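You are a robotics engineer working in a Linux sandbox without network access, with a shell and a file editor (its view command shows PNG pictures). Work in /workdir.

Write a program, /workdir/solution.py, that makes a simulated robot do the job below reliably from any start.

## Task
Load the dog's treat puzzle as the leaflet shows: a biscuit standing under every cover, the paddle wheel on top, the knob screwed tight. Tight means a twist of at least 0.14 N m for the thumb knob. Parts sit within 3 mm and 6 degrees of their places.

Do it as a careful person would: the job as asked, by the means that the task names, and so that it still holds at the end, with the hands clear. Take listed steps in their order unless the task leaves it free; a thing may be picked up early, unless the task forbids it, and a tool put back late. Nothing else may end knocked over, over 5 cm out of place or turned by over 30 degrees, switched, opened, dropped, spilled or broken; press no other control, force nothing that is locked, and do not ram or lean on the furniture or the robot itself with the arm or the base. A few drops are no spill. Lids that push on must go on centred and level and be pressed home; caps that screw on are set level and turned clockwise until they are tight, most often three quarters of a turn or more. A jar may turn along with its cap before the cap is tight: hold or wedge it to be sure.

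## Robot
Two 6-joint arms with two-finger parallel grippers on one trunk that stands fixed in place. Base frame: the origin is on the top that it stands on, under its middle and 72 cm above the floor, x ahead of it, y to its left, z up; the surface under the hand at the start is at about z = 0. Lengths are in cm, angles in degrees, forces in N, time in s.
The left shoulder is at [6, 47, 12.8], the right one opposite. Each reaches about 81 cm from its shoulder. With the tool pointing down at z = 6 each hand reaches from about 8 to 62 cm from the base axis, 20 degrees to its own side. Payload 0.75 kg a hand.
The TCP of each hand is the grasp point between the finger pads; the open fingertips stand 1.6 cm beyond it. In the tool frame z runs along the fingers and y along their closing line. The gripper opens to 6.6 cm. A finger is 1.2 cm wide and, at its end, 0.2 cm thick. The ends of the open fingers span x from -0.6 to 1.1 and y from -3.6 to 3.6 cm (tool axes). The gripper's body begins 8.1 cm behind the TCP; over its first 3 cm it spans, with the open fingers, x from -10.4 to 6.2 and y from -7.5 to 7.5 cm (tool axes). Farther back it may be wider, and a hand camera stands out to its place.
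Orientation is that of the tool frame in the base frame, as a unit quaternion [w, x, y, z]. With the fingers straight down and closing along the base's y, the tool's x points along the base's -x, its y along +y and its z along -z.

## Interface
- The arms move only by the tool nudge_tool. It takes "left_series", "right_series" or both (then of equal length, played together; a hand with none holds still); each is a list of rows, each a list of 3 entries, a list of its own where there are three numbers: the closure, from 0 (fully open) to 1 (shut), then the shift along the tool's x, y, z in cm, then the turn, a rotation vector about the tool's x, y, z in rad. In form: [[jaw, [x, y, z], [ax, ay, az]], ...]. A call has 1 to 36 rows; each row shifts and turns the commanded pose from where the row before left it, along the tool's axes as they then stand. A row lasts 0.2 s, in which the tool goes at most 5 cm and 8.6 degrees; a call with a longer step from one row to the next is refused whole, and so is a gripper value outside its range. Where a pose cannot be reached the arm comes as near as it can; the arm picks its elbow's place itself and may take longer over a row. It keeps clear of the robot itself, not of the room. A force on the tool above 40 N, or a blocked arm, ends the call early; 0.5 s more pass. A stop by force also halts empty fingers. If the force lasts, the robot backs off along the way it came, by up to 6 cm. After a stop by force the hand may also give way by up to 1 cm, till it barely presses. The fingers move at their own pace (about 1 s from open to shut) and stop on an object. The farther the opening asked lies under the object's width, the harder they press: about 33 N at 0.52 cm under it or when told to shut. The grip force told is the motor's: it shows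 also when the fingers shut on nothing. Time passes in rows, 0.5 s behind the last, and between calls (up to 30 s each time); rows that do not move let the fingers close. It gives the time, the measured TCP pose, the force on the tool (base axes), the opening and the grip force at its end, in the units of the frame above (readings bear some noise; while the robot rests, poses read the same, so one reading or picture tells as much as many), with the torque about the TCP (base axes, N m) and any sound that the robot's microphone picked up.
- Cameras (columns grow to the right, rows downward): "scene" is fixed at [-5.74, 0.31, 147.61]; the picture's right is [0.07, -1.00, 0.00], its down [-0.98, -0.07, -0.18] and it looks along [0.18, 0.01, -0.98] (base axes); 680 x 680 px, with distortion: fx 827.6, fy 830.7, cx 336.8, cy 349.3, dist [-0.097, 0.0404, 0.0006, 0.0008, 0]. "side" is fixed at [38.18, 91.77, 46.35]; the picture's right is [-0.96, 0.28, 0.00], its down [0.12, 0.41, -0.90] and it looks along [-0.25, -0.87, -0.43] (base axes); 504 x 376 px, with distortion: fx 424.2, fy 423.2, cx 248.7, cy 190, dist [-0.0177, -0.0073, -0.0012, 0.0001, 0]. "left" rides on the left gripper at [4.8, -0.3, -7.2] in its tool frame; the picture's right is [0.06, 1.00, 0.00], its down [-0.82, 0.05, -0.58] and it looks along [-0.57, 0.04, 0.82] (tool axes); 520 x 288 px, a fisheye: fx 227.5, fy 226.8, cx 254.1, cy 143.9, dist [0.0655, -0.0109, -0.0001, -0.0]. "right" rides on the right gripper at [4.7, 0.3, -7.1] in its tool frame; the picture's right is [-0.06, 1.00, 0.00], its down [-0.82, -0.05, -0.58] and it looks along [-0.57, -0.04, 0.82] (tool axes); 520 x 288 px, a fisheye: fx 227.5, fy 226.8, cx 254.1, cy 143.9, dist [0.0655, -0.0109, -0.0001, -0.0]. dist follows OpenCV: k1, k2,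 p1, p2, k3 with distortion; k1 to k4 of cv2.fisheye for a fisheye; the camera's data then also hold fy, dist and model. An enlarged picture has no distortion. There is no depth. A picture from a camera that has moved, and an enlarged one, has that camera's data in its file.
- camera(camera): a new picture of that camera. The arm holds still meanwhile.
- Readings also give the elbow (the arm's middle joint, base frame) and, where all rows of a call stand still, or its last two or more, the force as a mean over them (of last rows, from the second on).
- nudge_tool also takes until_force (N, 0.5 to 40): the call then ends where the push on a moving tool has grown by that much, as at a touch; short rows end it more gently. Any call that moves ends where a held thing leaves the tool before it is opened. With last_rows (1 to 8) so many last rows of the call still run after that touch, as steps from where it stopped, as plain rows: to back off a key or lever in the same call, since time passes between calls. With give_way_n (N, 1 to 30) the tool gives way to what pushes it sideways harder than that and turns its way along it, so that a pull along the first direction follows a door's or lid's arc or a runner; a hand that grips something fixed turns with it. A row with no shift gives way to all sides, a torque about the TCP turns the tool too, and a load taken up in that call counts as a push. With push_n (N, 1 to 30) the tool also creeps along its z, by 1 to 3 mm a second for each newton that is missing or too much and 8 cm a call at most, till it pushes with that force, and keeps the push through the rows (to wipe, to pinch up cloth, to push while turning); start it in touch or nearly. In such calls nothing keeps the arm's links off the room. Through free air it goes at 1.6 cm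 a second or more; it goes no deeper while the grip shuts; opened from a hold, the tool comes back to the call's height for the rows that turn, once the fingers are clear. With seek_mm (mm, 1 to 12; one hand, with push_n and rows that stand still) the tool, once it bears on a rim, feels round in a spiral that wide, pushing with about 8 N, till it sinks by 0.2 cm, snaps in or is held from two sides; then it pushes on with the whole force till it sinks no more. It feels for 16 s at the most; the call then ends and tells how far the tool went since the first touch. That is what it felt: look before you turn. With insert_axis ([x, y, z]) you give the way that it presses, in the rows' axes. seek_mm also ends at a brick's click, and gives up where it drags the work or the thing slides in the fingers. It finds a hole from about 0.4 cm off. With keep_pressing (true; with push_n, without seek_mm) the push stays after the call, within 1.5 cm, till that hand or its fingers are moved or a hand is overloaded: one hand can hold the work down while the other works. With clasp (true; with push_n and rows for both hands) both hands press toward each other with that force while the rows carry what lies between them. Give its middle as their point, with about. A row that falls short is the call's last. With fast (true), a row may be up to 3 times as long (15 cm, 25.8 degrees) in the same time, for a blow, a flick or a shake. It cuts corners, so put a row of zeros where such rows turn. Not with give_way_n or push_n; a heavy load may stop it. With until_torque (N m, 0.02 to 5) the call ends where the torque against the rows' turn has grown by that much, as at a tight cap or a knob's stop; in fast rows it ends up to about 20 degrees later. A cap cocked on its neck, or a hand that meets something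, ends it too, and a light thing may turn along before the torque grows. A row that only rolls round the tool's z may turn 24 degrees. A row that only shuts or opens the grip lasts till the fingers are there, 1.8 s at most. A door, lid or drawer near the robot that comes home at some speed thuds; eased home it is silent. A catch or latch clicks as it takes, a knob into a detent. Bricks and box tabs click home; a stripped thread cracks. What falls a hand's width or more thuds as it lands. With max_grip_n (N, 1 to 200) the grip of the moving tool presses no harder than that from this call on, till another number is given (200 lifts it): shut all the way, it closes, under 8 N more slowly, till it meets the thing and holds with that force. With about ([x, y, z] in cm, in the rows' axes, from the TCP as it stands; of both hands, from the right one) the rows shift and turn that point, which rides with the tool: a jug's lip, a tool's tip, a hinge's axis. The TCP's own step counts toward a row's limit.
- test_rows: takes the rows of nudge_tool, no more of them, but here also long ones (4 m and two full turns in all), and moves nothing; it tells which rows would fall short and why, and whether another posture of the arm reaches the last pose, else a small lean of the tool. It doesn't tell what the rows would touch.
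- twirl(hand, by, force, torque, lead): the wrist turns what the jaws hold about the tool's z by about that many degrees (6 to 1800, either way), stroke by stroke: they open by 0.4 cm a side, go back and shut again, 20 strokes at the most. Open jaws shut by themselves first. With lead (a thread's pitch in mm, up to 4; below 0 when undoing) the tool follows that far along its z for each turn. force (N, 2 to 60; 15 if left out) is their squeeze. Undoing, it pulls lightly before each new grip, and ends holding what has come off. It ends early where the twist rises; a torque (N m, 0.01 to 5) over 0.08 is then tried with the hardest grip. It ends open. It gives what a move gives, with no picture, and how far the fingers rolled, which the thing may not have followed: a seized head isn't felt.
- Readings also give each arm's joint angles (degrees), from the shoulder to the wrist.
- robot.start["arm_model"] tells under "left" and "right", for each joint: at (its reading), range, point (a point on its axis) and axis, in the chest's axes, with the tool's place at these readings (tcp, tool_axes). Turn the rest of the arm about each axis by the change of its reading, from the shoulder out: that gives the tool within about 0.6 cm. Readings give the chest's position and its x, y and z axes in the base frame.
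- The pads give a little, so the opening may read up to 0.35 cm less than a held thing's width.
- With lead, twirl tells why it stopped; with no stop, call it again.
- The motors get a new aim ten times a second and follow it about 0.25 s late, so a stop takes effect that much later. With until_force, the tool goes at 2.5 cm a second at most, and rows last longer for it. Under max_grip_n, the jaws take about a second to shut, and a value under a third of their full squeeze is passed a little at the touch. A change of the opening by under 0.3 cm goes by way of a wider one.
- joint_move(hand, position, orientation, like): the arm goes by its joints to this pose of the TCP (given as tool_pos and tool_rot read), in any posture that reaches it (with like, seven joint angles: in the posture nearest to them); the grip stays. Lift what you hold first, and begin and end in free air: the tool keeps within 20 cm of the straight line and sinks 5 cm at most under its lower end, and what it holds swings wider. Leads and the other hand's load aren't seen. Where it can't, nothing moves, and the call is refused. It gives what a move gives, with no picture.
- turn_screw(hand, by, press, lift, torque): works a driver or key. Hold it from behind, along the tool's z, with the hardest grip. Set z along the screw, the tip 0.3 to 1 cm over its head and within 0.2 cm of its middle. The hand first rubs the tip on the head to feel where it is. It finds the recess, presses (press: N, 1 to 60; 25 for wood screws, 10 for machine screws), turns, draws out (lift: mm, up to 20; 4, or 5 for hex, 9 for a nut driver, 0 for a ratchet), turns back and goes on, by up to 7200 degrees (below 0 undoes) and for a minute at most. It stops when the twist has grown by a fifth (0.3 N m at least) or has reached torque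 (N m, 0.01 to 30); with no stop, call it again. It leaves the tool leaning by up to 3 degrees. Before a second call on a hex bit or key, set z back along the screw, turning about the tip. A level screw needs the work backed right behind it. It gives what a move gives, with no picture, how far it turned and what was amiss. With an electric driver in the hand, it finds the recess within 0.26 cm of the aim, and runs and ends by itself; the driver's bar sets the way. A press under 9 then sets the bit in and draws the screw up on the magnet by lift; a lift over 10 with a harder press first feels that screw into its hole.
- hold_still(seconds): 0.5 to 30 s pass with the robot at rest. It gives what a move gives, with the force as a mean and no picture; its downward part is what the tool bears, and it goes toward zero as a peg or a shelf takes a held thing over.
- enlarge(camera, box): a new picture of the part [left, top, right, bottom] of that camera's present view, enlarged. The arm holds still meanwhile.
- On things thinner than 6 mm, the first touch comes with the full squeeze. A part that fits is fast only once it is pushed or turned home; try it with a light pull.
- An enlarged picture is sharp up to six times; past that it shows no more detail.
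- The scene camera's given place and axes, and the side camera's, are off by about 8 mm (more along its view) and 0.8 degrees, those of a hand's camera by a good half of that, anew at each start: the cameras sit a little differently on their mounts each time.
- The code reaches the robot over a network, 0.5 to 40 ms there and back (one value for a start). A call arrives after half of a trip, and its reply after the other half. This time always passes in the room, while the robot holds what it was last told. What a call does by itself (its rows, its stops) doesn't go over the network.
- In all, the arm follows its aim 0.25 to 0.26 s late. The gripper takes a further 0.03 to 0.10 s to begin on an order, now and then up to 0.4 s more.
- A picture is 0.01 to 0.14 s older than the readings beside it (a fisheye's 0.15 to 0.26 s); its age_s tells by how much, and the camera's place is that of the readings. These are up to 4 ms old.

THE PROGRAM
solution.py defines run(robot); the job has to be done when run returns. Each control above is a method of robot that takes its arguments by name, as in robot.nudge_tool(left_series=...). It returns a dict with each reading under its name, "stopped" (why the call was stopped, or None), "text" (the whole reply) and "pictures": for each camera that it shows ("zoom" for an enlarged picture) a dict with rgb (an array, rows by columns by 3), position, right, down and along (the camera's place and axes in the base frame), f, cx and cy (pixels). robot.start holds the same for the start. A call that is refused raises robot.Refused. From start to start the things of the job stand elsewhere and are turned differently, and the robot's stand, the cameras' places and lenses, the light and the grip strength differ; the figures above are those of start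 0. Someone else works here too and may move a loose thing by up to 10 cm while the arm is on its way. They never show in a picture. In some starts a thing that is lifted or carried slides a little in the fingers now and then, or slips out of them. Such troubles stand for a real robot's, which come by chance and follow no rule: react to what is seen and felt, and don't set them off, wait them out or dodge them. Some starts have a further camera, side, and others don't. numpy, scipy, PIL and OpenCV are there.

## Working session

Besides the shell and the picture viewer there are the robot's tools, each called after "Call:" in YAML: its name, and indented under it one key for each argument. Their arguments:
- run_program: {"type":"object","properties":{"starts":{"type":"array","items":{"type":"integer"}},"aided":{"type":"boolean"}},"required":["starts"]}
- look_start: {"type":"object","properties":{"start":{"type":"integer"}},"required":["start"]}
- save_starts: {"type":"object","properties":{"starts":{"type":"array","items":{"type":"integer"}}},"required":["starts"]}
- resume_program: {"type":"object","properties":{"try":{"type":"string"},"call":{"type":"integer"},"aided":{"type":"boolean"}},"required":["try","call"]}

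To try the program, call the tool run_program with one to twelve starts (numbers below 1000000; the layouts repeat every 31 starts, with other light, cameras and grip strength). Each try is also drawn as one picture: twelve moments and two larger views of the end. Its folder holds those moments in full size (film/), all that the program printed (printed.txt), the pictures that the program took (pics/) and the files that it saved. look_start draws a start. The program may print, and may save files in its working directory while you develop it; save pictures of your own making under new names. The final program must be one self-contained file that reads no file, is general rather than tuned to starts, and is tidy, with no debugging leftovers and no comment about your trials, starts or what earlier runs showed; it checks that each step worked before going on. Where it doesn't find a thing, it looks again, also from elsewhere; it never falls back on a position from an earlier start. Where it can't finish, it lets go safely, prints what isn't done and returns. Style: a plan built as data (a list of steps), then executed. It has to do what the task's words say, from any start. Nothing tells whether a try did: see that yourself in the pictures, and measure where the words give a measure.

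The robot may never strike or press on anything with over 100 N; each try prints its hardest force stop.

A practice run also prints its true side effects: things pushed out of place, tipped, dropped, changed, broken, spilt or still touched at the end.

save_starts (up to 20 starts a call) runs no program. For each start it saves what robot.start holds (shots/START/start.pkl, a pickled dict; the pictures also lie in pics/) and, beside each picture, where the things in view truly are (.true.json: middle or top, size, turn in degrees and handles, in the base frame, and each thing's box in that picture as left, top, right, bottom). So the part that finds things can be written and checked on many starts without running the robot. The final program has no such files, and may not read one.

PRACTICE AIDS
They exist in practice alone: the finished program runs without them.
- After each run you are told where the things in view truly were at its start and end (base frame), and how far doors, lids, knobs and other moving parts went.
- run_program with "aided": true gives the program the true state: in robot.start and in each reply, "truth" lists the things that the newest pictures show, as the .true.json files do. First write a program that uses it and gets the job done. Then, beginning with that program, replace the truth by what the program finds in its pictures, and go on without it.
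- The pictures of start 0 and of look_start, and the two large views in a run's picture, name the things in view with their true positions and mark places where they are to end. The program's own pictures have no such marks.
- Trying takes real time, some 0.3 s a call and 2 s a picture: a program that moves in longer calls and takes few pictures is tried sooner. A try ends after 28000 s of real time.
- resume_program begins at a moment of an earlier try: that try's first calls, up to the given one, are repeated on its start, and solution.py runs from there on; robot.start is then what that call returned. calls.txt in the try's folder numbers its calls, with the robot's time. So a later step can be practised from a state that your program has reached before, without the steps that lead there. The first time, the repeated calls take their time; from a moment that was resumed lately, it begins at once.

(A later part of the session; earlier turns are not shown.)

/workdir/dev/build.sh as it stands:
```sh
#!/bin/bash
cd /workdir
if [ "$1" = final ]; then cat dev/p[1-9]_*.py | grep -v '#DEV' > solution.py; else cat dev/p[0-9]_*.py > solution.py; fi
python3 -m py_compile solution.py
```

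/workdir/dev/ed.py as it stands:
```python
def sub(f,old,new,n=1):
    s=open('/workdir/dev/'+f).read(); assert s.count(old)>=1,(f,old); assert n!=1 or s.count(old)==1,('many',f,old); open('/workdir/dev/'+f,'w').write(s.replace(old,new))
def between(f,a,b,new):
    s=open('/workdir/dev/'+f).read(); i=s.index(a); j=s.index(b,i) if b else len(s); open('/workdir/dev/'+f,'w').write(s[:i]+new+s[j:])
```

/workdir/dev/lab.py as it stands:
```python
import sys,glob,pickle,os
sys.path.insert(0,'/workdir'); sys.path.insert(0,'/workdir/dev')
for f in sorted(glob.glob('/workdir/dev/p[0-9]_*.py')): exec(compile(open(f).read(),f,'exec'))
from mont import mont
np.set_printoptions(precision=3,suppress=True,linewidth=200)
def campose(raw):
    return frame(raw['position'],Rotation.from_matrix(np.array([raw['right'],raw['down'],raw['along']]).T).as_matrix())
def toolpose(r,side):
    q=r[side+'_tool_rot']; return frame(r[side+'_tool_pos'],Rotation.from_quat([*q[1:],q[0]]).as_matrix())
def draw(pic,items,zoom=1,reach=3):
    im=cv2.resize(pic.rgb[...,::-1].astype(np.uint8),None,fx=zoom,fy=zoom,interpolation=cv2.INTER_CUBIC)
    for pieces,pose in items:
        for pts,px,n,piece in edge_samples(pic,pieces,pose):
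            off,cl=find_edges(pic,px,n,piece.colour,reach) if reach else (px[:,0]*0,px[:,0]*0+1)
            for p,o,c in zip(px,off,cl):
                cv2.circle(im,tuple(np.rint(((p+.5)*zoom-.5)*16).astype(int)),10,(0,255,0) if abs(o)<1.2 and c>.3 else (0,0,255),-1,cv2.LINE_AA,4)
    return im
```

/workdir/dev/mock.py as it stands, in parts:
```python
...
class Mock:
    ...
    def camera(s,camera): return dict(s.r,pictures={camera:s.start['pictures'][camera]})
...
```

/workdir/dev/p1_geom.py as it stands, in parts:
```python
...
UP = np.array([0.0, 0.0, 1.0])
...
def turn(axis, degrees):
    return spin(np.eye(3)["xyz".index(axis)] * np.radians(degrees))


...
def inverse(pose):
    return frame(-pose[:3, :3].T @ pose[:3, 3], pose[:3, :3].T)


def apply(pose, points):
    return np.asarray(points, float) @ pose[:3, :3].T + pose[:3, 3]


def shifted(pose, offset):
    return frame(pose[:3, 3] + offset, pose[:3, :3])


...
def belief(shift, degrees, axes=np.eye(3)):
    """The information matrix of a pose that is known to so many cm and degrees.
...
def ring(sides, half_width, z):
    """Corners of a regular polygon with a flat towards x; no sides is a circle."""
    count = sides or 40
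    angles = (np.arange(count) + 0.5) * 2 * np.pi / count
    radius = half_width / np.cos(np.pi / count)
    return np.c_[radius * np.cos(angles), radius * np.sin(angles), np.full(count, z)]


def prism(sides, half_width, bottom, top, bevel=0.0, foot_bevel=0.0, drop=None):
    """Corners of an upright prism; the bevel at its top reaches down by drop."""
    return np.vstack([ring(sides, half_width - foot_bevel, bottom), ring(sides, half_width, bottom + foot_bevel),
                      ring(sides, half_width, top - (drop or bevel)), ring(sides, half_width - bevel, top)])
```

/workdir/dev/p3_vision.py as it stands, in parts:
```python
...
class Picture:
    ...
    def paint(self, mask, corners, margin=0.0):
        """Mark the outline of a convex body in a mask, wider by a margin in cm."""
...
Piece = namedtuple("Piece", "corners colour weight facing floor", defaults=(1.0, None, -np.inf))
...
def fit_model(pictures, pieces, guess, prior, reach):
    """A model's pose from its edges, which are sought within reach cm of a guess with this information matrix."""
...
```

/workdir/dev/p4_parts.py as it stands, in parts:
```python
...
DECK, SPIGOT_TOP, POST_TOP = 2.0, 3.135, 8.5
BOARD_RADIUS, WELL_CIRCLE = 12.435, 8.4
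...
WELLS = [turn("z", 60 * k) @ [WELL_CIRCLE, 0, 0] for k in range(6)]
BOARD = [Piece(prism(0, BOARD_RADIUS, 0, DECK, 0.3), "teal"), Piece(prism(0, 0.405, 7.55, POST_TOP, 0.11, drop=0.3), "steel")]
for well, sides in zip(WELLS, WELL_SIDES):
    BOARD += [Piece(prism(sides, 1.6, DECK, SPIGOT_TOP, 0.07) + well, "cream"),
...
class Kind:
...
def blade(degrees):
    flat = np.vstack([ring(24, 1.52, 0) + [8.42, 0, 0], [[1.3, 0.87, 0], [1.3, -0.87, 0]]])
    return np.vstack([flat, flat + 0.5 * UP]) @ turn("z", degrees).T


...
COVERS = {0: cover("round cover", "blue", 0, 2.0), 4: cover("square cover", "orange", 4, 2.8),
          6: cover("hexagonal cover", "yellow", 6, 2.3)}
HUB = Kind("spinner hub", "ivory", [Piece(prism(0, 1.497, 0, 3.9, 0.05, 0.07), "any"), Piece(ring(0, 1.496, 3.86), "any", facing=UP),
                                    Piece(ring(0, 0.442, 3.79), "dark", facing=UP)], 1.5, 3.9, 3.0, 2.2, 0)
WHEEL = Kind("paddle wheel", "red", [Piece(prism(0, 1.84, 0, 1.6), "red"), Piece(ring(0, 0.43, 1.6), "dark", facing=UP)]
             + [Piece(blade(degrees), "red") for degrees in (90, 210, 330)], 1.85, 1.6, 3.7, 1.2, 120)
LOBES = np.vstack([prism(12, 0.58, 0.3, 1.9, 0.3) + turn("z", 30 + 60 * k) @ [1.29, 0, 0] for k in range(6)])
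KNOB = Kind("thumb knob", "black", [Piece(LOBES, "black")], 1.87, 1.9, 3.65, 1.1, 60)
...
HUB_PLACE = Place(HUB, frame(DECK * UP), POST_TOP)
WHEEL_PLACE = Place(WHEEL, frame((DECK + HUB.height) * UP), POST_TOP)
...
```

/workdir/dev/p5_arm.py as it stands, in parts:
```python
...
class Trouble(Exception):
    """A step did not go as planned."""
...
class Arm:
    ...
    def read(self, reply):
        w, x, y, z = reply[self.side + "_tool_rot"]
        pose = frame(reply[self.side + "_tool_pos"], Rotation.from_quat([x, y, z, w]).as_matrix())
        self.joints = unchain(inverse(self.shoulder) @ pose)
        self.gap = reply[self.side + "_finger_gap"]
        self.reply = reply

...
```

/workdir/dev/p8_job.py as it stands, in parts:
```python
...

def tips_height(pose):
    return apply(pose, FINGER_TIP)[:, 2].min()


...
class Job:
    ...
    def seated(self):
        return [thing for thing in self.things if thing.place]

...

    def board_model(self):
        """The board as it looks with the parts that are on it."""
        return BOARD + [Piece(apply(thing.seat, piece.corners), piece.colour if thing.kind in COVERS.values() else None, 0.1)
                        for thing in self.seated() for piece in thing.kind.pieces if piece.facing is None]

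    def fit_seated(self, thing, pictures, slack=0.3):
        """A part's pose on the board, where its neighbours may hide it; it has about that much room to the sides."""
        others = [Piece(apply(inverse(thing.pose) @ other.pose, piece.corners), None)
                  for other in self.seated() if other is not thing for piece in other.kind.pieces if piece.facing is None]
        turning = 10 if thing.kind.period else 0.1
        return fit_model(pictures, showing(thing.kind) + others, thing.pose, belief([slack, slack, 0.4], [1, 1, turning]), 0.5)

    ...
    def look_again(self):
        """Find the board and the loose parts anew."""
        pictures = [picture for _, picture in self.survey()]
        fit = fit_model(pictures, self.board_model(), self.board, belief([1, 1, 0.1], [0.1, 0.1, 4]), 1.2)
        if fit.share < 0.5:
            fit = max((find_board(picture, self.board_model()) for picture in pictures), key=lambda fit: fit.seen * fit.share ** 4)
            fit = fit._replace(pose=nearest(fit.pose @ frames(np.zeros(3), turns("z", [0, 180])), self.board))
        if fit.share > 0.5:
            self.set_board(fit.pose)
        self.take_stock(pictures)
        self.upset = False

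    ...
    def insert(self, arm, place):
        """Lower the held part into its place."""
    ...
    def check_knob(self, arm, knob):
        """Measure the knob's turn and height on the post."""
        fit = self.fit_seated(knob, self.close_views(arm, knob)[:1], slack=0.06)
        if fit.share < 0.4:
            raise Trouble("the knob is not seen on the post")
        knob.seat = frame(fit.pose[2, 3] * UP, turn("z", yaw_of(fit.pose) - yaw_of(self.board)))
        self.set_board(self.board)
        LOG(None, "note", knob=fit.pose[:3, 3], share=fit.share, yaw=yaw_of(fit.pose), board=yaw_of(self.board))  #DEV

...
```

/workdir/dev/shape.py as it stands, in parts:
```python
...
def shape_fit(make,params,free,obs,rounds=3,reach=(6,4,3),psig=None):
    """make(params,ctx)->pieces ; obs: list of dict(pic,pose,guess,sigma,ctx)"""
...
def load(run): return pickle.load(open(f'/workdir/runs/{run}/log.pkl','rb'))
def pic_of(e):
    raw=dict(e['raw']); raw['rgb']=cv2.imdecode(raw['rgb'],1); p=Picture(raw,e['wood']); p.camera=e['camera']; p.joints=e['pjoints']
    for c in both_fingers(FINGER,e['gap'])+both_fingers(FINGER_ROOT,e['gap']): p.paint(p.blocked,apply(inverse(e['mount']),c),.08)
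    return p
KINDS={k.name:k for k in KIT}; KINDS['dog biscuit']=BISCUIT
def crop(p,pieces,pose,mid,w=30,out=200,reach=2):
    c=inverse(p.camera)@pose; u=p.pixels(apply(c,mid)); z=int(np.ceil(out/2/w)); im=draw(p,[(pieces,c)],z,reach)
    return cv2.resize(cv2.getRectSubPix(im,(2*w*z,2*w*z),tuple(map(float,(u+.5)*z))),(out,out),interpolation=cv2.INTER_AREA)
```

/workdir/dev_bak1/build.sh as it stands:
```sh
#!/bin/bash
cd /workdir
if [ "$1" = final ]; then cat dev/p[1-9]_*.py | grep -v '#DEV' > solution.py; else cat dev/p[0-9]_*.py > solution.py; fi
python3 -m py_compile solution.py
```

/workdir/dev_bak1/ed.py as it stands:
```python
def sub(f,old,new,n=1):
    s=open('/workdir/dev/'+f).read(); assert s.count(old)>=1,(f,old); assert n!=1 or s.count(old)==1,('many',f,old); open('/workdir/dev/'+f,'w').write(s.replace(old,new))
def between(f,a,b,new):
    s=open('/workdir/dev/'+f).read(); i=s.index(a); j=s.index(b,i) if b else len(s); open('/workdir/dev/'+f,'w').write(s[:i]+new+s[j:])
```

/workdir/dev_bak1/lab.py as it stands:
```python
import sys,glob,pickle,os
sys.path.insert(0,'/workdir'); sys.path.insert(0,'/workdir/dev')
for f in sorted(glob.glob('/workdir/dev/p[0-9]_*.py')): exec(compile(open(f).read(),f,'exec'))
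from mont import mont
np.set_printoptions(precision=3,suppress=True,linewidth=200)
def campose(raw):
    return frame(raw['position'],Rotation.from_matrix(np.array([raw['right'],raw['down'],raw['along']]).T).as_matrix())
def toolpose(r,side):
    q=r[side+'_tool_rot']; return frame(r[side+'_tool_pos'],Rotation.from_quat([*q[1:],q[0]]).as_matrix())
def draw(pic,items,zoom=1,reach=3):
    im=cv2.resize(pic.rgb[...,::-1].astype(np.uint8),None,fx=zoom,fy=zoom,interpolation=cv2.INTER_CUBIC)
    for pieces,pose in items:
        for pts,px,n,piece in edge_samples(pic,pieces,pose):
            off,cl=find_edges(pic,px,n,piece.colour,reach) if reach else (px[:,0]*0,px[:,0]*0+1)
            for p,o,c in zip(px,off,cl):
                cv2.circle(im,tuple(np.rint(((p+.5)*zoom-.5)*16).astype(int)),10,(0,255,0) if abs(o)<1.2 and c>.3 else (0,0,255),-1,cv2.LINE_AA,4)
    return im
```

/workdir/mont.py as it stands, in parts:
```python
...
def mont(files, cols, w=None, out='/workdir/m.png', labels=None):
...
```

```bash
cd /workdir/dev; export OMP_NUM_THREADS=1 OPENBLAS_NUM_THREADS=1
cat > /tmp/e1.py <<'E'
import sys; sys.path.insert(0,'/workdir/dev')
from ed import *
sub('p4_parts.py','''[[1.3, 0.87, 0], [1.3, -0.87, 0]]])
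    return np.vstack([flat, flat + 0.5 * UP]) @ turn("z", degrees).T''','''[[1.3, 0.885, 0], [1.3, -0.885, 0]]])
    return np.vstack([flat + 0.08 * UP, flat + 0.51 * UP]) @ turn("z", degrees).T''')
sub('p4_parts.py','''WHEEL = Kind("paddle wheel", "red", [Piece(prism(0, 1.84, 0, 1.6), "red"), Piece(ring(0, 0.43, 1.6), "dark", facing=UP)]
             + [Piece(blade(degrees), "red") for degrees in (90, 210, 330)], 1.85, 1.6, 3.7, 1.2, 120)''','''BOSS = [Piece(prism(0, 1.84, 0, 1.57), "red"), Piece(ring(0, 1.839, 1.57), "any", facing=UP), Piece(ring(0, 0.553, 1.57), "any", facing=UP)]
WHEEL = Kind("paddle wheel", "red", BOSS + [Piece(blade(degrees), "red") for degrees in (90, 210, 330)], 1.85, 1.6, 3.7, 1.2, 120)''')
E
python /tmp/e1.py
cat > t_aim.py <<'E'
"""t_aim.py name runprefix...: redo the aim fits with landmarks"""
from shape import *
name=sys.argv[1]
def variants(old,kind):
    covers=[Piece(*q) for q in old[len(BOARD):] if q[1] is not None]
    rest=[Piece(*q) for q in old[len(BOARD):] if q[1] is None]
    bis=[q for q in rest if q.corners[:,2].max()<5.7]
    blades=[q for q in rest if q.corners[:,2].min()>5.7 and np.ptp(q.corners[:,2])<0.7]
    hub=[p._replace(corners=apply(HUB_PLACE.pose,p.corners)) for p in HUB.pieces[:2]]
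    boss=[p._replace(corners=apply(WHEEL_PLACE.pose,p.corners)) for p in BOSS]
    tip=[Piece(ring(0,0.295,POST_TOP),'any',facing=UP)]
    post=[BOARD[1]._replace(colour='any')]
    B0=[BOARD[0]]+BOARD[2:]
    w=lambda ps,k:[p._replace(weight=k) for p in ps]
    if kind is WHEEL:
        return dict(old=[Piece(*q) for q in old],hub=BOARD+covers+bis+hub,hubpost=B0+post+covers+bis+hub,w3=B0+w(post,3)+covers+bis+w(hub,3))
    return dict(old=[Piece(*q) for q in old],boss=BOARD+covers+bis+hub+blades+w(boss,.5),post=B0+post+covers+bis+hub+blades+w(boss,.5),w3=B0+w(post,3)+covers+bis+hub+blades+w(boss,1))
for d in sorted(sum((glob.glob(f'/workdir/runs/{a}*') for a in sys.argv[2:]),[])):
    run=os.path.basename(d)
    if not os.path.exists(d+'/log.pkl'): continue
    L=load(run)
    for i,e in enumerate(L):
        if e['tag']=='inserted' and e['name'].startswith(name):
            kind=KINDS[e['name']]
            j=max(k for k in range(i) if L[k]['tag']=='fit' and L[k]['pieces'][0][1]=='teal')
            g=L[j-1]; b=L[j]; s=L[max(k for k in range(i) if L[k]['tag']=='settle')]
            pics=[pic_of(L[k]) for k in b['pictures']]
            f=fit_model(pics[:1],kind.pieces,g['guess'],g['prior'],g['reach'])
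            tool=L[b['pictures'][0]]['tool']
            grip=inverse(tool)@f.pose
            for p in pics:
                for pc in kind.pieces: p.paint(p.blocked,apply(inverse(p.camera)@f.pose,pc.corners),0.1)
            part=(s['tool']@grip)[:2,3]
            out=[]
            for k,pcs in variants(b['pieces'],kind).items():
                bf=fit_model(pics,pcs,b['guess'],b['prior'],b['reach'])
                out.append('%s %s %.2f'%(k,(part-apply(bf.pose,UP*POST_TOP)[:2]).round(2),bf.share))
            print(run[4:],i,'dz %.1f'%(e['seen']-e['target'])[2,3],'g %.2f>%.2f'%(g['fit'][2],f.share),(f.pose-g['fit'][0])[:2,3].round(2),*out,sep=' | ')
E
python t_aim.py paddle 015 016 020
```

```text
start0 | 664 | dz 0.2 | g 0.89>0.93 | [0.01 0.01] | old [0.05 0.14] 0.88 | hub [0.08 0.11] 0.92 | hubpost [0.08 0.11] 0.94 | w3 [0.07 0.11] 0.95
start1 | 570 | dz 0.3 | g 0.74>0.92 | [-0.   -0.01] | old [-0.06 -0.09] 0.83 | hub [-0.02 -0.05] 0.89 | hubpost [-0.01 -0.06] 0.90 | w3 [-0.01 -0.06] 0.89
start5 | 658 | dz 0.3 | g 0.85>0.98 | [-0.01  0.  ] | old [-0.09 -0.12] 0.88 | hub [-0.13 -0.16] 0.91 | hubpost [-0.13 -0.16] 0.90 | w3 [-0.13 -0.17] 0.88
start9 | 792 | dz 0.3 | g 0.85>0.94 | [-0. -0.] | old [-0.08 -0.09] 0.86 | hub [-0.04 -0.12] 0.93 | hubpost [-0.05 -0.11] 0.94 | w3 [-0.06 -0.09] 0.94
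start10 | 594 | dz 0.1 | g 0.86>0.89 | [-0.  0.] | old [-0.1  -0.03] 0.81 | hub [-0.11  0.1 ] 0.93 | hubpost [-0.11  0.09] 0.93 | w3 [-0.12  0.08] 0.94
start2 | 622 | dz 0.3 | g 0.83>0.87 | [-0.   -0.01] | old [0.07 0.07] 0.79 | hub [0.06 0.02] 0.94 | hubpost [0.06 0.02] 0.92 | w3 [0.06 0.02] 0.92
start4 | 743 | dz 2.4 | g 0.73>0.82 | [-0.    0.01] | old [0.   0.03] 0.95 | hub [0.   0.03] 0.95 | hubpost [0.   0.03] 0.95 | w3 [0.   0.03] 0.95
start4 | 757 | dz 2.5 | g 0.73>0.82 | [-0. -0.] | old [-0.   -0.03] 0.94 | hub [-0.   -0.03] 0.94 | hubpost [-0.   -0.03] 0.94 | w3 [-0.   -0.03] 0.94
start4 | 775 | dz 2.4 | g 0.72>0.80 | [-0. -0.] | old [ 0.05 -0.01] 0.96 | hub [ 0.05 -0.01] 0.96 | hubpost [ 0.05 -0.01] 0.96 | w3 [ 0.05 -0.01] 0.96
start4 | 802 | dz 0.2 | g 0.72>0.85 | [-0.   -0.02] | old [ 0.1  -0.07] 0.96 | hub [ 0.1  -0.07] 0.96 | hubpost [ 0.1  -0.07] 0.96 | w3 [ 0.1  -0.07] 0.96
start6 | 753 | dz 0.2 | g 0.92>0.99 | [ 0.01 -0.  ] | old [0.03 0.04] 0.87 | hub [-0.01 -0.  ] 0.88 | hubpost [-0. -0.] 0.88 | w3 [-0.01 -0.  ] 0.86
start8 | 695 | dz 0.2 | g 0.80>0.85 | [-0.   -0.01] | old [-0.01  0.02] 0.84 | hub [-0.02  0.  ] 0.94 | hubpost [-0.02  0.  ] 0.96 | w3 [-0.02  0.01] 0.95
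start12 | 602 | dz 0.5 | g 0.82>0.96 | [-0.01 -0.  ] | old [ 0.01 -0.1 ] 0.89 | hub [ 0.02 -0.09] 0.94 | hubpost [ 0.01 -0.09] 0.93 | w3 [ 0.01 -0.09] 0.94
start13 | 1630 | dz 2.9 | g 0.70>0.80 | [ 0.01 -0.04] | old [ 0.06 -0.02] 0.58 | hub [ 0.2  -0.32] 0.72 | hubpost [ 0.2  -0.32] 0.72 | w3 [ 0.21 -0.31] 0.71
start13 | 1650 | dz 3.0 | g 0.64>0.83 | [ 0.03 -0.07] | old [-0.03 -0.01] 0.56 | hub [ 0.07 -0.31] 0.66 | hubpost [ 0.08 -0.31] 0.69 | w3 [ 0.07 -0.3 ] 0.65
start13 | 1672 | dz 2.9 | g 0.63>0.84 | [ 0.05 -0.09] | old [ 0.17 -0.04] 0.70 | hub [ 0.16 -0.13] 0.70 | hubpost [ 0.19 -0.14] 0.77 | w3 [ 0.19 -0.12] 0.77
start13 | 1697 | dz 0.4 | g 0.62>0.83 | [ 0.04 -0.09] | old [-0.15  0.03] 0.59 | hub [-0.09  0.04] 0.73 | hubpost [-0.09  0.04] 0.75 | w3 [-0.08  0.04] 0.75
start14 | 784 | dz 2.7 | g 0.67>0.74 | [ 0.05 -0.11] | old [ 0.05 -0.02] 0.68 | hub [0.05 0.01] 0.56 | hubpost [0.05 0.01] 0.61 | w3 [-0.    0.24] 0.39
start14 | 810 | dz 2.7 | g 0.70>0.91 | [ 0.05 -0.1 ] | old [ 0.11 -0.09] 0.69 | hub [ 0.06 -0.16] 0.63 | hubpost [ 0.05 -0.08] 0.55 | w3 [0.04 0.08] 0.60
start14 | 836 | dz 2.8 | g 0.69>0.83 | [ 0.05 -0.11] | old [ 0.27 -0.09] 0.65 | hub [ 0.17 -0.11] 0.54 | hubpost [ 0.19 -0.07] 0.52 | w3 [0.17 0.1 ] 0.55
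start14 | 853 | dz 0.3 | g 0.68>0.82 | [ 0.05 -0.1 ] | old [-0.07 -0.11] 0.86 | hub [-0.12 -0.04] 0.75 | hubpost [-0.11 -0.03] 0.80 | w3 [-0.09  0.09] 0.84
start15 | 702 | dz 0.4 | g 0.84>0.94 | [0.   0.01] | old [0.05 0.04] 0.78 | hub [ 0.02 -0.06] 0.76 | hubpost [ 0.02 -0.06] 0.77 | w3 [ 0.01 -0.06] 0.72
start17 | 759 | dz 2.9 | g 0.75>0.80 | [ 0.01 -0.03] | old [0.01 0.02] 0.63 | hub [-0.   -0.22] 0.65 | hubpost [-0.   -0.22] 0.66 | w3 [-0.   -0.21] 0.67
start17 | 773 | dz 2.9 | g 0.71>0.85 | [ 0.03 -0.04] | old [ 0.06 -0.07] 0.52 | hub [ 0.01 -0.32] 0.60 | hubpost [ 0.01 -0.32] 0.61 | w3 [ 0.01 -0.31] 0.62
start17 | 882 | dz 0.2 | g 0.75>0.85 | [-0.01  0.  ] | old [-0.03  0.01] 0.63 | hub [-0.08 -0.02] 0.58 | hubpost [-0.08 -0.03] 0.60 | w3 [-0.13 -0.1 ] 0.43
```

```bash
cd /workdir/dev; export OMP_NUM_THREADS=1 OPENBLAS_NUM_THREADS=1
python tl.py 020_start14 755 790 1 | grep -E "look|fit|CHOOSE" | cut -c1-150; python tl.py 020_start14 | grep "CHOOSE paddle"; python tl.py 020_start13 | grep "CHOOSE paddle";python tl.py 020_start17 | grep "CHOOSE paddle"; python tl.py 020_start17 735 760 1 | grep -E "look|fit|CHOOSE" | cut -c1-150
```

```text
761   look left tool [36.28 -7.4  12.07] gap 3.71
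762   look left tool [36.28 -7.4  12.07] gap 3.71
763   fit red pics [761] seen 253 share 0.67 pos [36.21 -7.07  9.89] moved [-0.09  0.19  0.27] dyaw 0.4 tilt 0.6
764   fit teal pics [761, 762] seen 384 share 0.69 pos [33.79 -6.78 -0.14] moved [ 0.2   0.26 -0.14] dyaw 0.1 tilt 0.0
782   look left tool [33.87 -7.22 10.55] gap 3.71
783   fit red pics [782] seen 234 share 0.63 pos [33.73 -6.88  8.42] moved [-0.04  0.05  0.  ] dyaw 0.1 tilt 2.2
742 CHOOSE paddle wheel left cost 1.0 tilt -24 at [43.7 17.4 -0. ] lean 0 -> [33.6 -7. ] relay False
1596 CHOOSE paddle wheel left cost 0.1 tilt -8 at [36.2 20.4  0. ] lean 0 -> [35.3 -1.4] relay False
728 CHOOSE paddle wheel left cost 0.0 tilt -8 at [39.5 24.  -0. ] lean 0 -> [27.2 -3.7] relay False
854 CHOOSE paddle wheel left cost 0.0 tilt -8 at [37.4 36.9  0.2] lean 0 -> [27.2 -3.8] relay False
742   look left tool [28.82 -5.78 11.77] gap 3.72
743   look left tool [28.82 -5.78 11.77] gap 3.72
744   fit red pics [742] seen 320 share 0.75 pos [28.64 -5.44  9.46] moved [-0.03  0.08  0.09] dyaw 0.3 tilt 2.6
745   fit teal pics [742, 743] seen 180 share 0.63 pos [27.28 -3.76 -0.24] moved [ 0.11 -0.04 -0.24] dyaw -0.0 tilt 0.2
757   look left tool [27.64 -4.4  10.66] gap 3.72
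758   fit red pics [757] seen 165 share 0.61 pos [27.4  -3.94  8.58] moved [-0.15  0.24  0.2 ] dyaw -0.3 tilt 9.1
```

```bash
cd /workdir/dev; export OMP_NUM_THREADS=1 OPENBLAS_NUM_THREADS=1
cat > v.py <<'E'
from shape import *
import tl
ims=[]
for run,idx in (('020_start14',(761,762)),('020_start13',(1613,1614)),('020_start17',(742,743))):
    L=load(run)
    for i in idx:
        p=pic_of(L[i]); im=p.rgb[...,::-1].astype(np.uint8)
        ims.append(cv2.resize(im,None,fx=400/im.shape[0],fy=400/im.shape[0],interpolation=cv2.INTER_CUBIC))
rows=[np.hstack(ims[k:k+2]) for k in (0,2,4)]
cv2.imwrite('/workdir/m.png',np.vstack(rows))
E
python v.py
```

```text
(no output)
```

View /workdir/m.png

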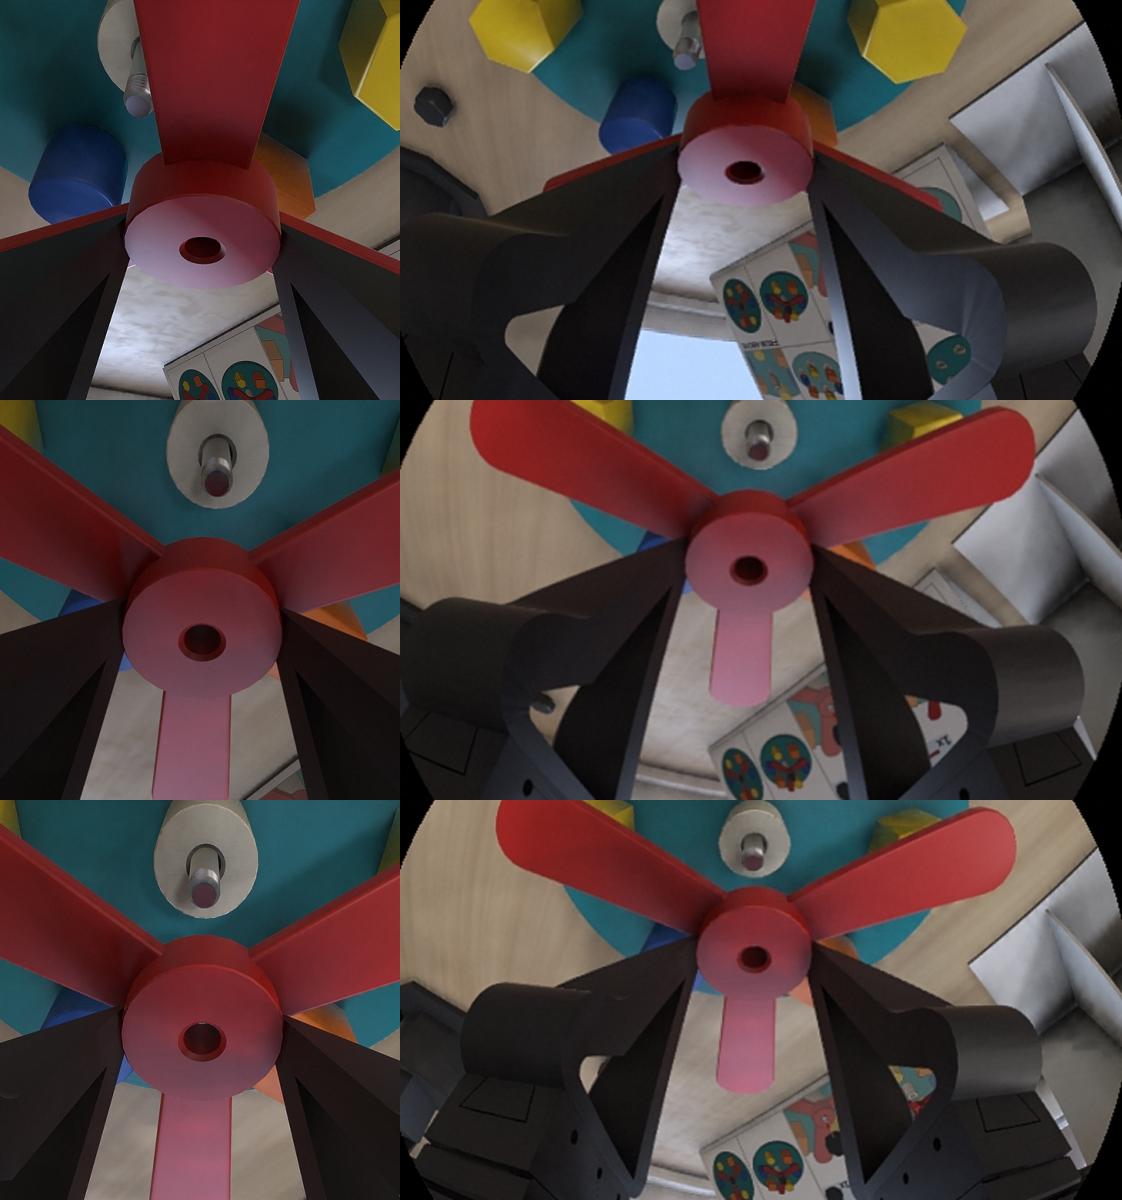

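```bash
cd /workdir/dev; export OMP_NUM_THREADS=1 OPENBLAS_NUM_THREADS=1
cat > v.py <<'E'
from shape import *
# fit the hub + post alone in enlarged aim pictures, to get the post's shape
obs=[]
def make(p,ctx):
    return [Piece(prism(0,1.497,2,5.9,.05,.07),'any'),Piece(ring(0,p['rt'],p['zt']),'any',facing=UP),Piece(prism(0,p['rs'],5.9,8.5,p['bev'],drop=p['drop']),'any'),Piece(ring(0,p['tip'],8.5),'any',facing=UP)]
P=dict(rt=1.496,zt=5.86,rs=.405,bev=.11,drop=.3,tip=.29)
ims=[]
for d in sorted(glob.glob('/workdir/runs/01[56]*')+glob.glob('/workdir/runs/020*')):
    run=os.path.basename(d)
    if not os.path.exists(d+'/log.pkl') or run=='016_start4': continue
    L=load(run)
    for i,e in enumerate(L):
        if e['tag']=='inserted' and e['name'].startswith('paddle'):
            j=max(k for k in range(i) if L[k]['tag']=='fit' and L[k]['pieces'][0][1]=='teal')
            b=L[j]; g=L[j-1]; p=pic_of(L[b['pictures'][0]])
            for pc in WHEEL.pieces: p.paint(p.blocked,apply(inverse(p.camera)@g['fit'][0],pc.corners),0.1)
            f=fit_model([p],make(P,None),b['fit'][0],belief([.5,.5,.2],[.25,.25,1]),.6)
            if f.seen>40:
                obs.append(dict(pic=p,pose=inverse(p.camera)@f.pose,guess=inverse(p.camera)@f.pose,sigma=np.r_[.5,.5,.3,np.radians([.4,.4,1])]))
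            break
P=shape_fit(make,P,['rt','zt','rs','bev','drop','tip'],obs,reach=(4,3,3),psig=.1)
for o in obs[:15]: ims.append(crop(o['pic'],make(P,None),o['pic'].camera@o['pose'],[0,0,7],w=85,out=250,reach=3))
mont(ims,5)
E
python v.py
```

```text
round 0 n 2533 mad 0.25 rt=1.494(0.001) zt=5.868(0.008) rs=0.403(0.001) bev=0.103(0.004) drop=0.441(0.015) tip=0.307(0.001)
round 1 n 2533 mad 0.21 rt=1.494(0.001) zt=5.867(0.008) rs=0.401(0.001) bev=0.102(0.004) drop=0.420(0.015) tip=0.304(0.001)
round 2 n 2523 mad 0.20 rt=1.494(0.001) zt=5.865(0.008) rs=0.401(0.001) bev=0.101(0.004) drop=0.410(0.016) tip=0.303(0.001)
```

View /workdir/m.png

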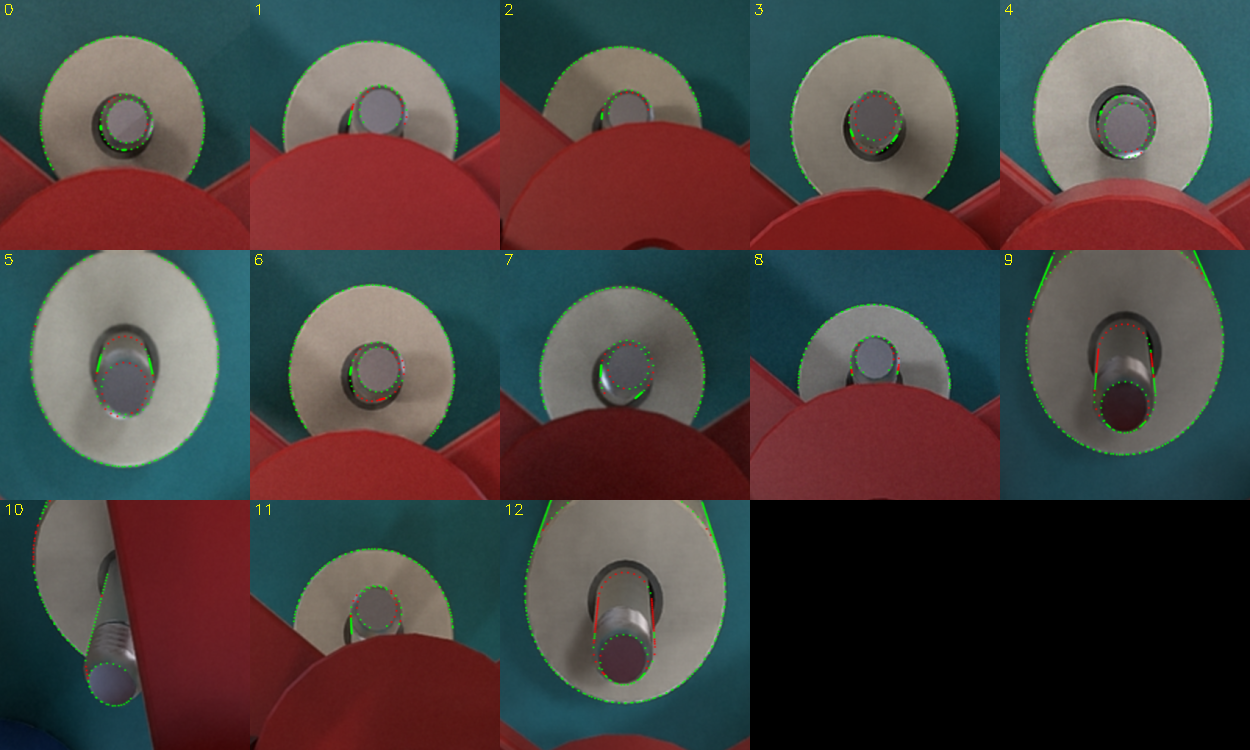

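```bash
cd /workdir/dev; export OMP_NUM_THREADS=1 OPENBLAS_NUM_THREADS=1
python - <<'E'
s=open('t_aim.py').read()
s=s.replace("tip=[Piece(ring(0,0.295,POST_TOP),'any',facing=UP)]","tip=[Piece(ring(0,0.303,POST_TOP),'any',facing=UP)]")
s=s.replace("hubpost=B0+post+covers+bis+hub,w3=B0+w(post,3)+covers+bis+w(hub,3))","tip=BOARD+tip+covers+bis+hub,tip3=B0+w(post,0.01)+w(tip,3)+covers+bis+hub)")
s=s.replace("post=B0+post+covers+bis+hub+blades+w(boss,.5),w3=B0+w(post,3)+covers+bis+hub+blades+w(boss,1))","tip=BOARD+tip+covers+bis+hub+blades+w(boss,.5),tip3=BOARD+w(tip,3)+covers+bis+hub+blades+w(boss,1))")
open('t_aim.py','w').write(s)
E
python t_aim.py paddle 020; python t_aim.py thumb 015 016 020
```

```text
start12 | 602 | dz 0.5 | g 0.82>0.96 | [-0.01 -0.  ] | old [ 0.01 -0.1 ] 0.89 | hub [ 0.02 -0.09] 0.94 | tip [ 0.01 -0.09] 0.89 | tip3 [-0.01 -0.09] 0.87
start13 | 1630 | dz 2.9 | g 0.70>0.80 | [ 0.01 -0.04] | old [ 0.06 -0.02] 0.58 | hub [ 0.2  -0.32] 0.72 | tip [ 0.2  -0.32] 0.70 | tip3 [ 0.22 -0.32] 0.75
start13 | 1650 | dz 3.0 | g 0.64>0.83 | [ 0.03 -0.07] | old [-0.03 -0.01] 0.56 | hub [ 0.07 -0.31] 0.66 | tip [ 0.07 -0.31] 0.64 | tip3 [ 0.09 -0.31] 0.75
start13 | 1672 | dz 2.9 | g 0.63>0.84 | [ 0.05 -0.09] | old [ 0.17 -0.04] 0.70 | hub [ 0.16 -0.13] 0.70 | tip [ 0.19 -0.14] 0.71 | tip3 [ 0.21 -0.15] 0.73
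start13 | 1697 | dz 0.4 | g 0.62>0.83 | [ 0.04 -0.09] | old [-0.15  0.03] 0.59 | hub [-0.09  0.04] 0.73 | tip [-0.09  0.04] 0.71 | tip3 [-0.08  0.04] 0.77
start14 | 784 | dz 2.7 | g 0.67>0.74 | [ 0.05 -0.11] | old [ 0.05 -0.02] 0.68 | hub [0.05 0.01] 0.56 | tip [ 0.05 -0.01] 0.55 | tip3 [0.15 0.29] 0.28
start14 | 810 | dz 2.7 | g 0.70>0.91 | [ 0.05 -0.1 ] | old [ 0.11 -0.09] 0.69 | hub [ 0.06 -0.16] 0.63 | tip [ 0.06 -0.16] 0.64 | tip3 [ 0.07 -0.16] 0.65
start14 | 836 | dz 2.8 | g 0.69>0.83 | [ 0.05 -0.11] | old [ 0.27 -0.09] 0.65 | hub [ 0.17 -0.11] 0.54 | tip [ 0.2  -0.16] 0.59 | tip3 [ 0.2  -0.18] 0.62
start14 | 853 | dz 0.3 | g 0.68>0.82 | [ 0.05 -0.1 ] | old [-0.07 -0.11] 0.86 | hub [-0.12 -0.04] 0.75 | tip [-0.07 -0.1 ] 0.78 | tip3 [-0.08 -0.1 ] 0.82
start15 | 702 | dz 0.4 | g 0.84>0.94 | [0.   0.01] | old [0.05 0.04] 0.78 | hub [ 0.02 -0.06] 0.76 | tip [ 0.02 -0.06] 0.72 | tip3 [ 0.03 -0.05] 0.70
start17 | 759 | dz 2.9 | g 0.75>0.80 | [ 0.01 -0.03] | old [0.01 0.02] 0.63 | hub [-0.   -0.22] 0.65 | tip [-0.   -0.22] 0.64 | tip3 [ 0.01 -0.22] 0.72
start17 | 773 | dz 2.9 | g 0.71>0.85 | [ 0.03 -0.04] | old [ 0.06 -0.07] 0.52 | hub [ 0.01 -0.32] 0.60 | tip [ 0.01 -0.32] 0.60 | tip3 [ 0.02 -0.32] 0.63
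start17 | 882 | dz 0.2 | g 0.75>0.85 | [-0.01  0.  ] | old [-0.03  0.01] 0.63 | hub [-0.08 -0.02] 0.58 | tip [-0.08 -0.03] 0.56 | tip3 [-0.08 -0.08] 0.59
start0 | 723 | dz 0.4 | g 0.88>0.88 | [0. 0.] | old [0.05 0.07] 0.72 | boss [0.08 0.01] 0.66 | tip [0.09 0.02] 0.69 | tip3 [0.09 0.01] 0.70
start1 | 689 | dz 0.4 | g 0.91>0.91 | [0. 0.] | old [-0.05 -0.03] 0.90 | boss [-0.07  0.02] 0.76 | tip [-0.08  0.03] 0.76 | tip3 [-0.07  0.05] 0.79
start5 | 755 | dz 0.4 | g 0.93>0.93 | [0. 0.] | old [0.07 0.02] 0.76 | boss [0.16 0.04] 0.76 | tip [0.16 0.04] 0.75 | tip3 [0.17 0.04] 0.80
start9 | 834 | dz 0.4 | g 0.88>0.88 | [0. 0.] | old [ 0.04 -0.02] 0.81 | boss [ 0.01 -0.01] 0.66 | tip [0.01 0.  ] 0.65 | tip3 [0.01 0.03] 0.69
start10 | 628 | dz 0.4 | g 0.90>0.90 | [0. 0.] | old [-0.13 -0.01] 0.85 | boss [-0.14 -0.  ] 0.77 | tip [-0.14 -0.  ] 0.76 | tip3 [-0.15 -0.01] 0.76
start2 | 660 | dz 0.4 | g 0.89>0.89 | [0. 0.] | old [0.07 0.02] 0.79 | boss [0.08 0.04] 0.73 | tip [0.08 0.04] 0.70 | tip3 [0.08 0.05] 0.77
start4 | 853 | dz 0.2 | g 0.79>0.79 | [0. 0.] | old [0.07 0.07] 0.90 | boss [0.06 0.11] 0.63 | tip [0.07 0.11] 0.65 | tip3 [0.08 0.12] 0.74
start6 | 814 | dz 0.5 | g 0.91>0.91 | [0. 0.] | old [0.05 0.12] 0.79 | boss [0.06 0.24] 0.73 | tip [0.06 0.24] 0.73 | tip3 [0.06 0.24] 0.74
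start8 | 731 | dz 0.6 | g 0.53>0.53 | [0. 0.] | old [0.07 0.05] 0.92 | boss [0.06 0.04] 0.78 | tip [0.06 0.05] 0.73 | tip3 [0.06 0.04] 0.71
start8 | 757 | dz 0.5 | g 0.57>0.57 | [0. 0.] | old [-0.06  0.01] 0.84 | boss [-0.03  0.1 ] 0.79 | tip [-0.03  0.1 ] 0.78 | tip3 [-0.03  0.1 ] 0.78
start12 | 636 | dz 0.4 | g 0.90>0.90 | [0. 0.] | old [ 0.03 -0.1 ] 0.80 | boss [-0.11 -0.05] 0.72 | tip [-0.1  -0.05] 0.73 | tip3 [-0.1  -0.05] 0.75
start13 | 1735 | dz 0.5 | g 0.90>0.90 | [0. 0.] | old [0.04 0.01] 0.76 | boss [0.07 0.01] 0.69 | tip [0.08 0.01] 0.67 | tip3 [0.08 0.01] 0.62
start14 | 912 | dz 0.5 | g 0.96>0.96 | [0. 0.] | old [0.1  0.06] 0.87 | boss [0.09 0.13] 0.67 | tip [0.09 0.13] 0.67 | tip3 [0.1  0.12] 0.74
start15 | 766 | dz 0.5 | g 0.93>0.93 | [0. 0.] | old [-0.08  0.04] 0.69 | boss [-0.12  0.16] 0.63 | tip [-0.11  0.16] 0.62 | tip3 [-0.09  0.17] 0.65
start17 | 924 | dz 0.4 | g 0.94>0.94 | [0. 0.] | old [ 0.07 -0.03] 0.64 | boss [-0.06 -0.  ] 0.55 | tip [-0.06 -0.  ] 0.56 | tip3 [-0.06 -0.01] 0.59
```

```bash
cd /workdir/dev; export OMP_NUM_THREADS=1 OPENBLAS_NUM_THREADS=1
cat > v.py <<'E'
import sys; sys.argv=['x','thumb']
exec(open('/workdir/dev/t_aim.py').read())
ims=[]
for run,i in (('020_start17',924),('020_start15',766),('016_start6',814),('020_start14',912),('016_start4',853),('020_start13',1735)):
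    L=load(run)
    j=max(k for k in range(i) if L[k]['tag']=='fit' and L[k]['pieces'][0][1]=='teal')
    g=L[j-1]; b=L[j]; pics=[pic_of(L[k]) for k in b['pictures']]
    for p in pics:
        for pc in KNOB.pieces: p.paint(p.blocked,apply(inverse(p.camera)@g['fit'][0],pc.corners),0.1)
    pcs=variants(b['pieces'],KNOB)['tip3']
    bf=fit_model(pics,pcs,b['guess'],b['prior'],b['reach'])
    im=draw(pics[0],[(pcs,inverse(pics[0].camera)@bf.pose)],1,3); ims.append(cv2.resize(im[:im.shape[0]*2//3],None,fx=450/im.shape[0],fy=450/im.shape[0],interpolation=cv2.INTER_AREA))
mont(ims,3)
E
python v.py
```

```text
(no output)
```

View /workdir/m.png

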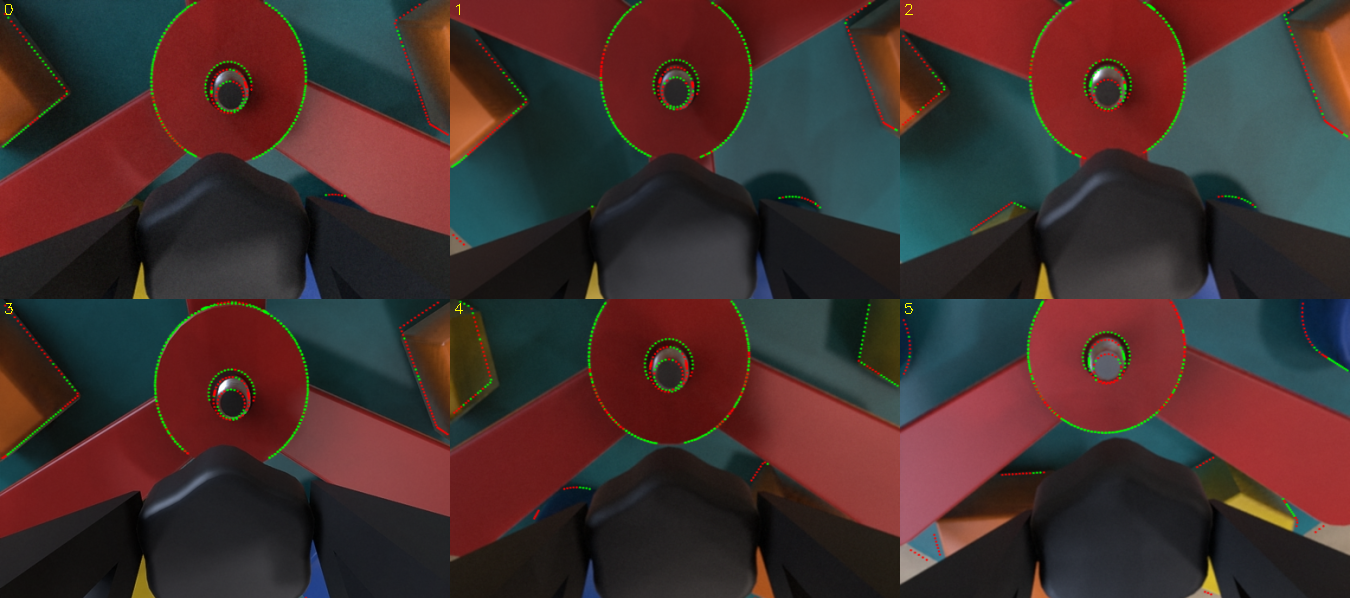

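```bash
cd /workdir/dev; export OMP_NUM_THREADS=1 OPENBLAS_NUM_THREADS=1
cat > /tmp/e2.py <<'E'
import sys; sys.path.insert(0,'/workdir/dev')
from ed import *
sub('p4_parts.py','''BOARD = [Piece(prism(0, BOARD_RADIUS, 0, DECK, 0.3), "teal"), Piece(prism(0, 0.405, 7.55, POST_TOP, 0.11, drop=0.3), "steel")]''',
'''BOARD = [Piece(prism(0, BOARD_RADIUS, 0, DECK, 0.3), "teal"), Piece(prism(0, 0.405, 7.55, POST_TOP, 0.11, drop=0.3), "steel")]
POST_TIP = Piece(ring(0, 0.303, POST_TOP), "any", 2.0, UP)''')
between('p8_job.py','    def board_model(self):','    def fit_seated','''    def board_model(self):
        """The board as it looks with the parts that are on it."""
        return BOARD + [POST_TIP] + [piece._replace(corners=apply(thing.seat, piece.corners))
                                     for thing in self.seated() for piece in landmarks(thing.kind)]

''')
sub('p8_job.py','''def tips_height(pose):''','''def landmarks(kind):
    """A seated part in the board's model: the less play it has in its place, the more its edges tell."""
    if kind is HUB:
        return kind.pieces[:2]
    if kind is WHEEL:
        return [piece._replace(weight=0.5) for piece in BOSS] + [piece._replace(colour=None) for piece in BLADES]
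    return [Piece(kind.pieces[0].corners, kind.colour if kind in COVERS.values() else None, 0.1)]


def tips_height(pose):''')
sub('p4_parts.py','''WHEEL = Kind("paddle wheel", "red", BOSS + [Piece(blade(degrees), "red") for degrees in (90, 210, 330)], 1.85''','''BLADES = [Piece(blade(degrees), "red") for degrees in (90, 210, 330)]
WHEEL = Kind("paddle wheel", "red", BOSS + BLADES, 1.85''')
E
python /tmp/e2.py
cat > v.py <<'E'
from shape import *
rng=np.random.default_rng(0)
def remodel(old):
    rest=[Piece(*q) for q in old[len(BOARD):]]
    out=BOARD+[POST_TIP]
    for q in rest:
        lo,hi=q.corners[:,2].min(),q.corners[:,2].max()
        if abs(lo-2)<.05 and abs(hi-5.9)<.05: out+=[p._replace(corners=apply(HUB_PLACE.pose,p.corners)) for p in landmarks(HUB)]
        elif abs(lo-5.9)<.05 and hi>7.3: out+=[p._replace(corners=apply(WHEEL_PLACE.pose,p.corners)) for p in landmarks(WHEEL)[:3]]
        else: out.append(q)
    return out
if __name__=='__main__':
  for run in sys.argv[1:]:
    L=load(run); a=[];b=[];c=[]
    for i,e in enumerate(L):
        if e['tag']=='fit' and e['pieces'][0][1]=='teal' and len(e['pictures'])==2:
            pics=[pic_of(L[k]) for k in e['pictures']]
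            g=L[i-1]
            if g['tag']=='fit':
                for p in pics:
                    for pc in g['pieces']: p.paint(p.blocked,apply(inverse(p.camera)@g['fit'][0],pc[0]),0.1)
            pcs=remodel(e['pieces'])
            f=fit_model(pics,pcs,e['guess'],e['prior'],e['reach'])
            w=fit_model(pics,pcs,shifted(e['guess'],turn('z',rng.uniform(0,360))@[rng.uniform(2,6),0,0]),e['prior'],e['reach'])
            a.append(e['fit'][2]); b.append(f.share); c.append(w.share)
    print(run,'old min %.2f'%min(a),'new low',np.sort(b)[:5].round(2),'at',np.argsort(b)[:5],'of',len(b),'moved high',np.sort(c)[-4:].round(2))
E
cp v.py t_board.py
for r in 020_start12 020_start14 020_start15 020_start17; do python v.py $r & done; wait;  for r in 016_start2 016_start4 016_start6 016_start8; do python v.py $r & done; wait
```

```text
020_start12 old min 0.63 new low [0.61 0.63 0.63 0.66 0.66] at [30  4 32 33 25] of 36 moved high [0.14 0.15 0.16 0.28]
020_start15 old min 0.52 new low [0.63 0.63 0.64 0.66 0.69] at [11 29  4 37 10] of 38 moved high [0.11 0.13 0.16 0.2 ]
020_start14 old min 0.64 new low [0.52 0.55 0.63 0.63 0.64] at [30 26  8 28 27] of 39 moved high [0.14 0.15 0.15 0.23]
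020_start17 old min 0.32 new low [0.53 0.57 0.58 0.59 0.59] at [29 30 31 32 28] of 40 moved high [0.15 0.18 0.24 0.5 ]
016_start2 old min 0.68 new low [0.66 0.68 0.69 0.71 0.73] at [27 11 28 25 31] of 37 moved high [0.12 0.12 0.15 0.26]
016_start8 old min 0.71 new low [0.57 0.7  0.75 0.76 0.76] at [27 28 33 29 25] of 37 moved high [0.13 0.14 0.16 0.18]
016_start6 old min 0.65 new low [0.72 0.73 0.76 0.76 0.77] at [30 31 27 37 36] of 38 moved high [0.13 0.15 0.15 0.16]
016_start4 old min 0.58 new low [0.52 0.58 0.59 0.59 0.66] at [37 36 30 32 31] of 42 moved high [0.11 0.11 0.12 0.18]
```

```bash
cd /workdir/dev; export OMP_NUM_THREADS=1 OPENBLAS_NUM_THREADS=1
python - <<'E'
import sys; sys.path.insert(0,'/workdir/dev')
from ed import *
sub('p8_job.py','''        if fit.share < 0.5:
            raise Trouble("the board is no longer where it was")''','''        if fit.share < 0.4:
            raise Trouble("the board is no longer where it was")''')
E
cat > v.py <<'E'
from t_board import *
for run in sys.argv[1:]:
    L=load(run); out=[]
    for i,e in enumerate(L):
        if e['tag']=='fit' and e['pieces'][0][1]=='teal' and len(e['pictures'])>10:
            pics=[pic_of(L[k]) for k in e['pictures']]
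            f=fit_model(pics,remodel(e['pieces']),e['guess'],e['prior'],e['reach'])
            out.append('%.2f>%.2f %s'%(e['fit'][2],f.share,(f.pose-e['fit'][0])[:3,3].round(2)))
    print(run,*out[-3:])
E
for r in 020_start12 020_start14 020_start15 020_start17; do python v.py $r & done; wait; ./build.sh
```

```text
020_start15 0.89>0.87 [ 0. -0. -0.]
020_start12 0.90>0.87 [ 0.   -0.   -0.01]
020_start14 0.92>0.91 [ 0.   -0.   -0.01] 0.89>0.88 [ 0.   -0.   -0.01]
020_start17 0.92>0.90 [ 0.  0. -0.] 0.89>0.87 [ 0.01  0.01 -0.03] 0.93>0.89 [ 0.01  0.01 -0.01]
```

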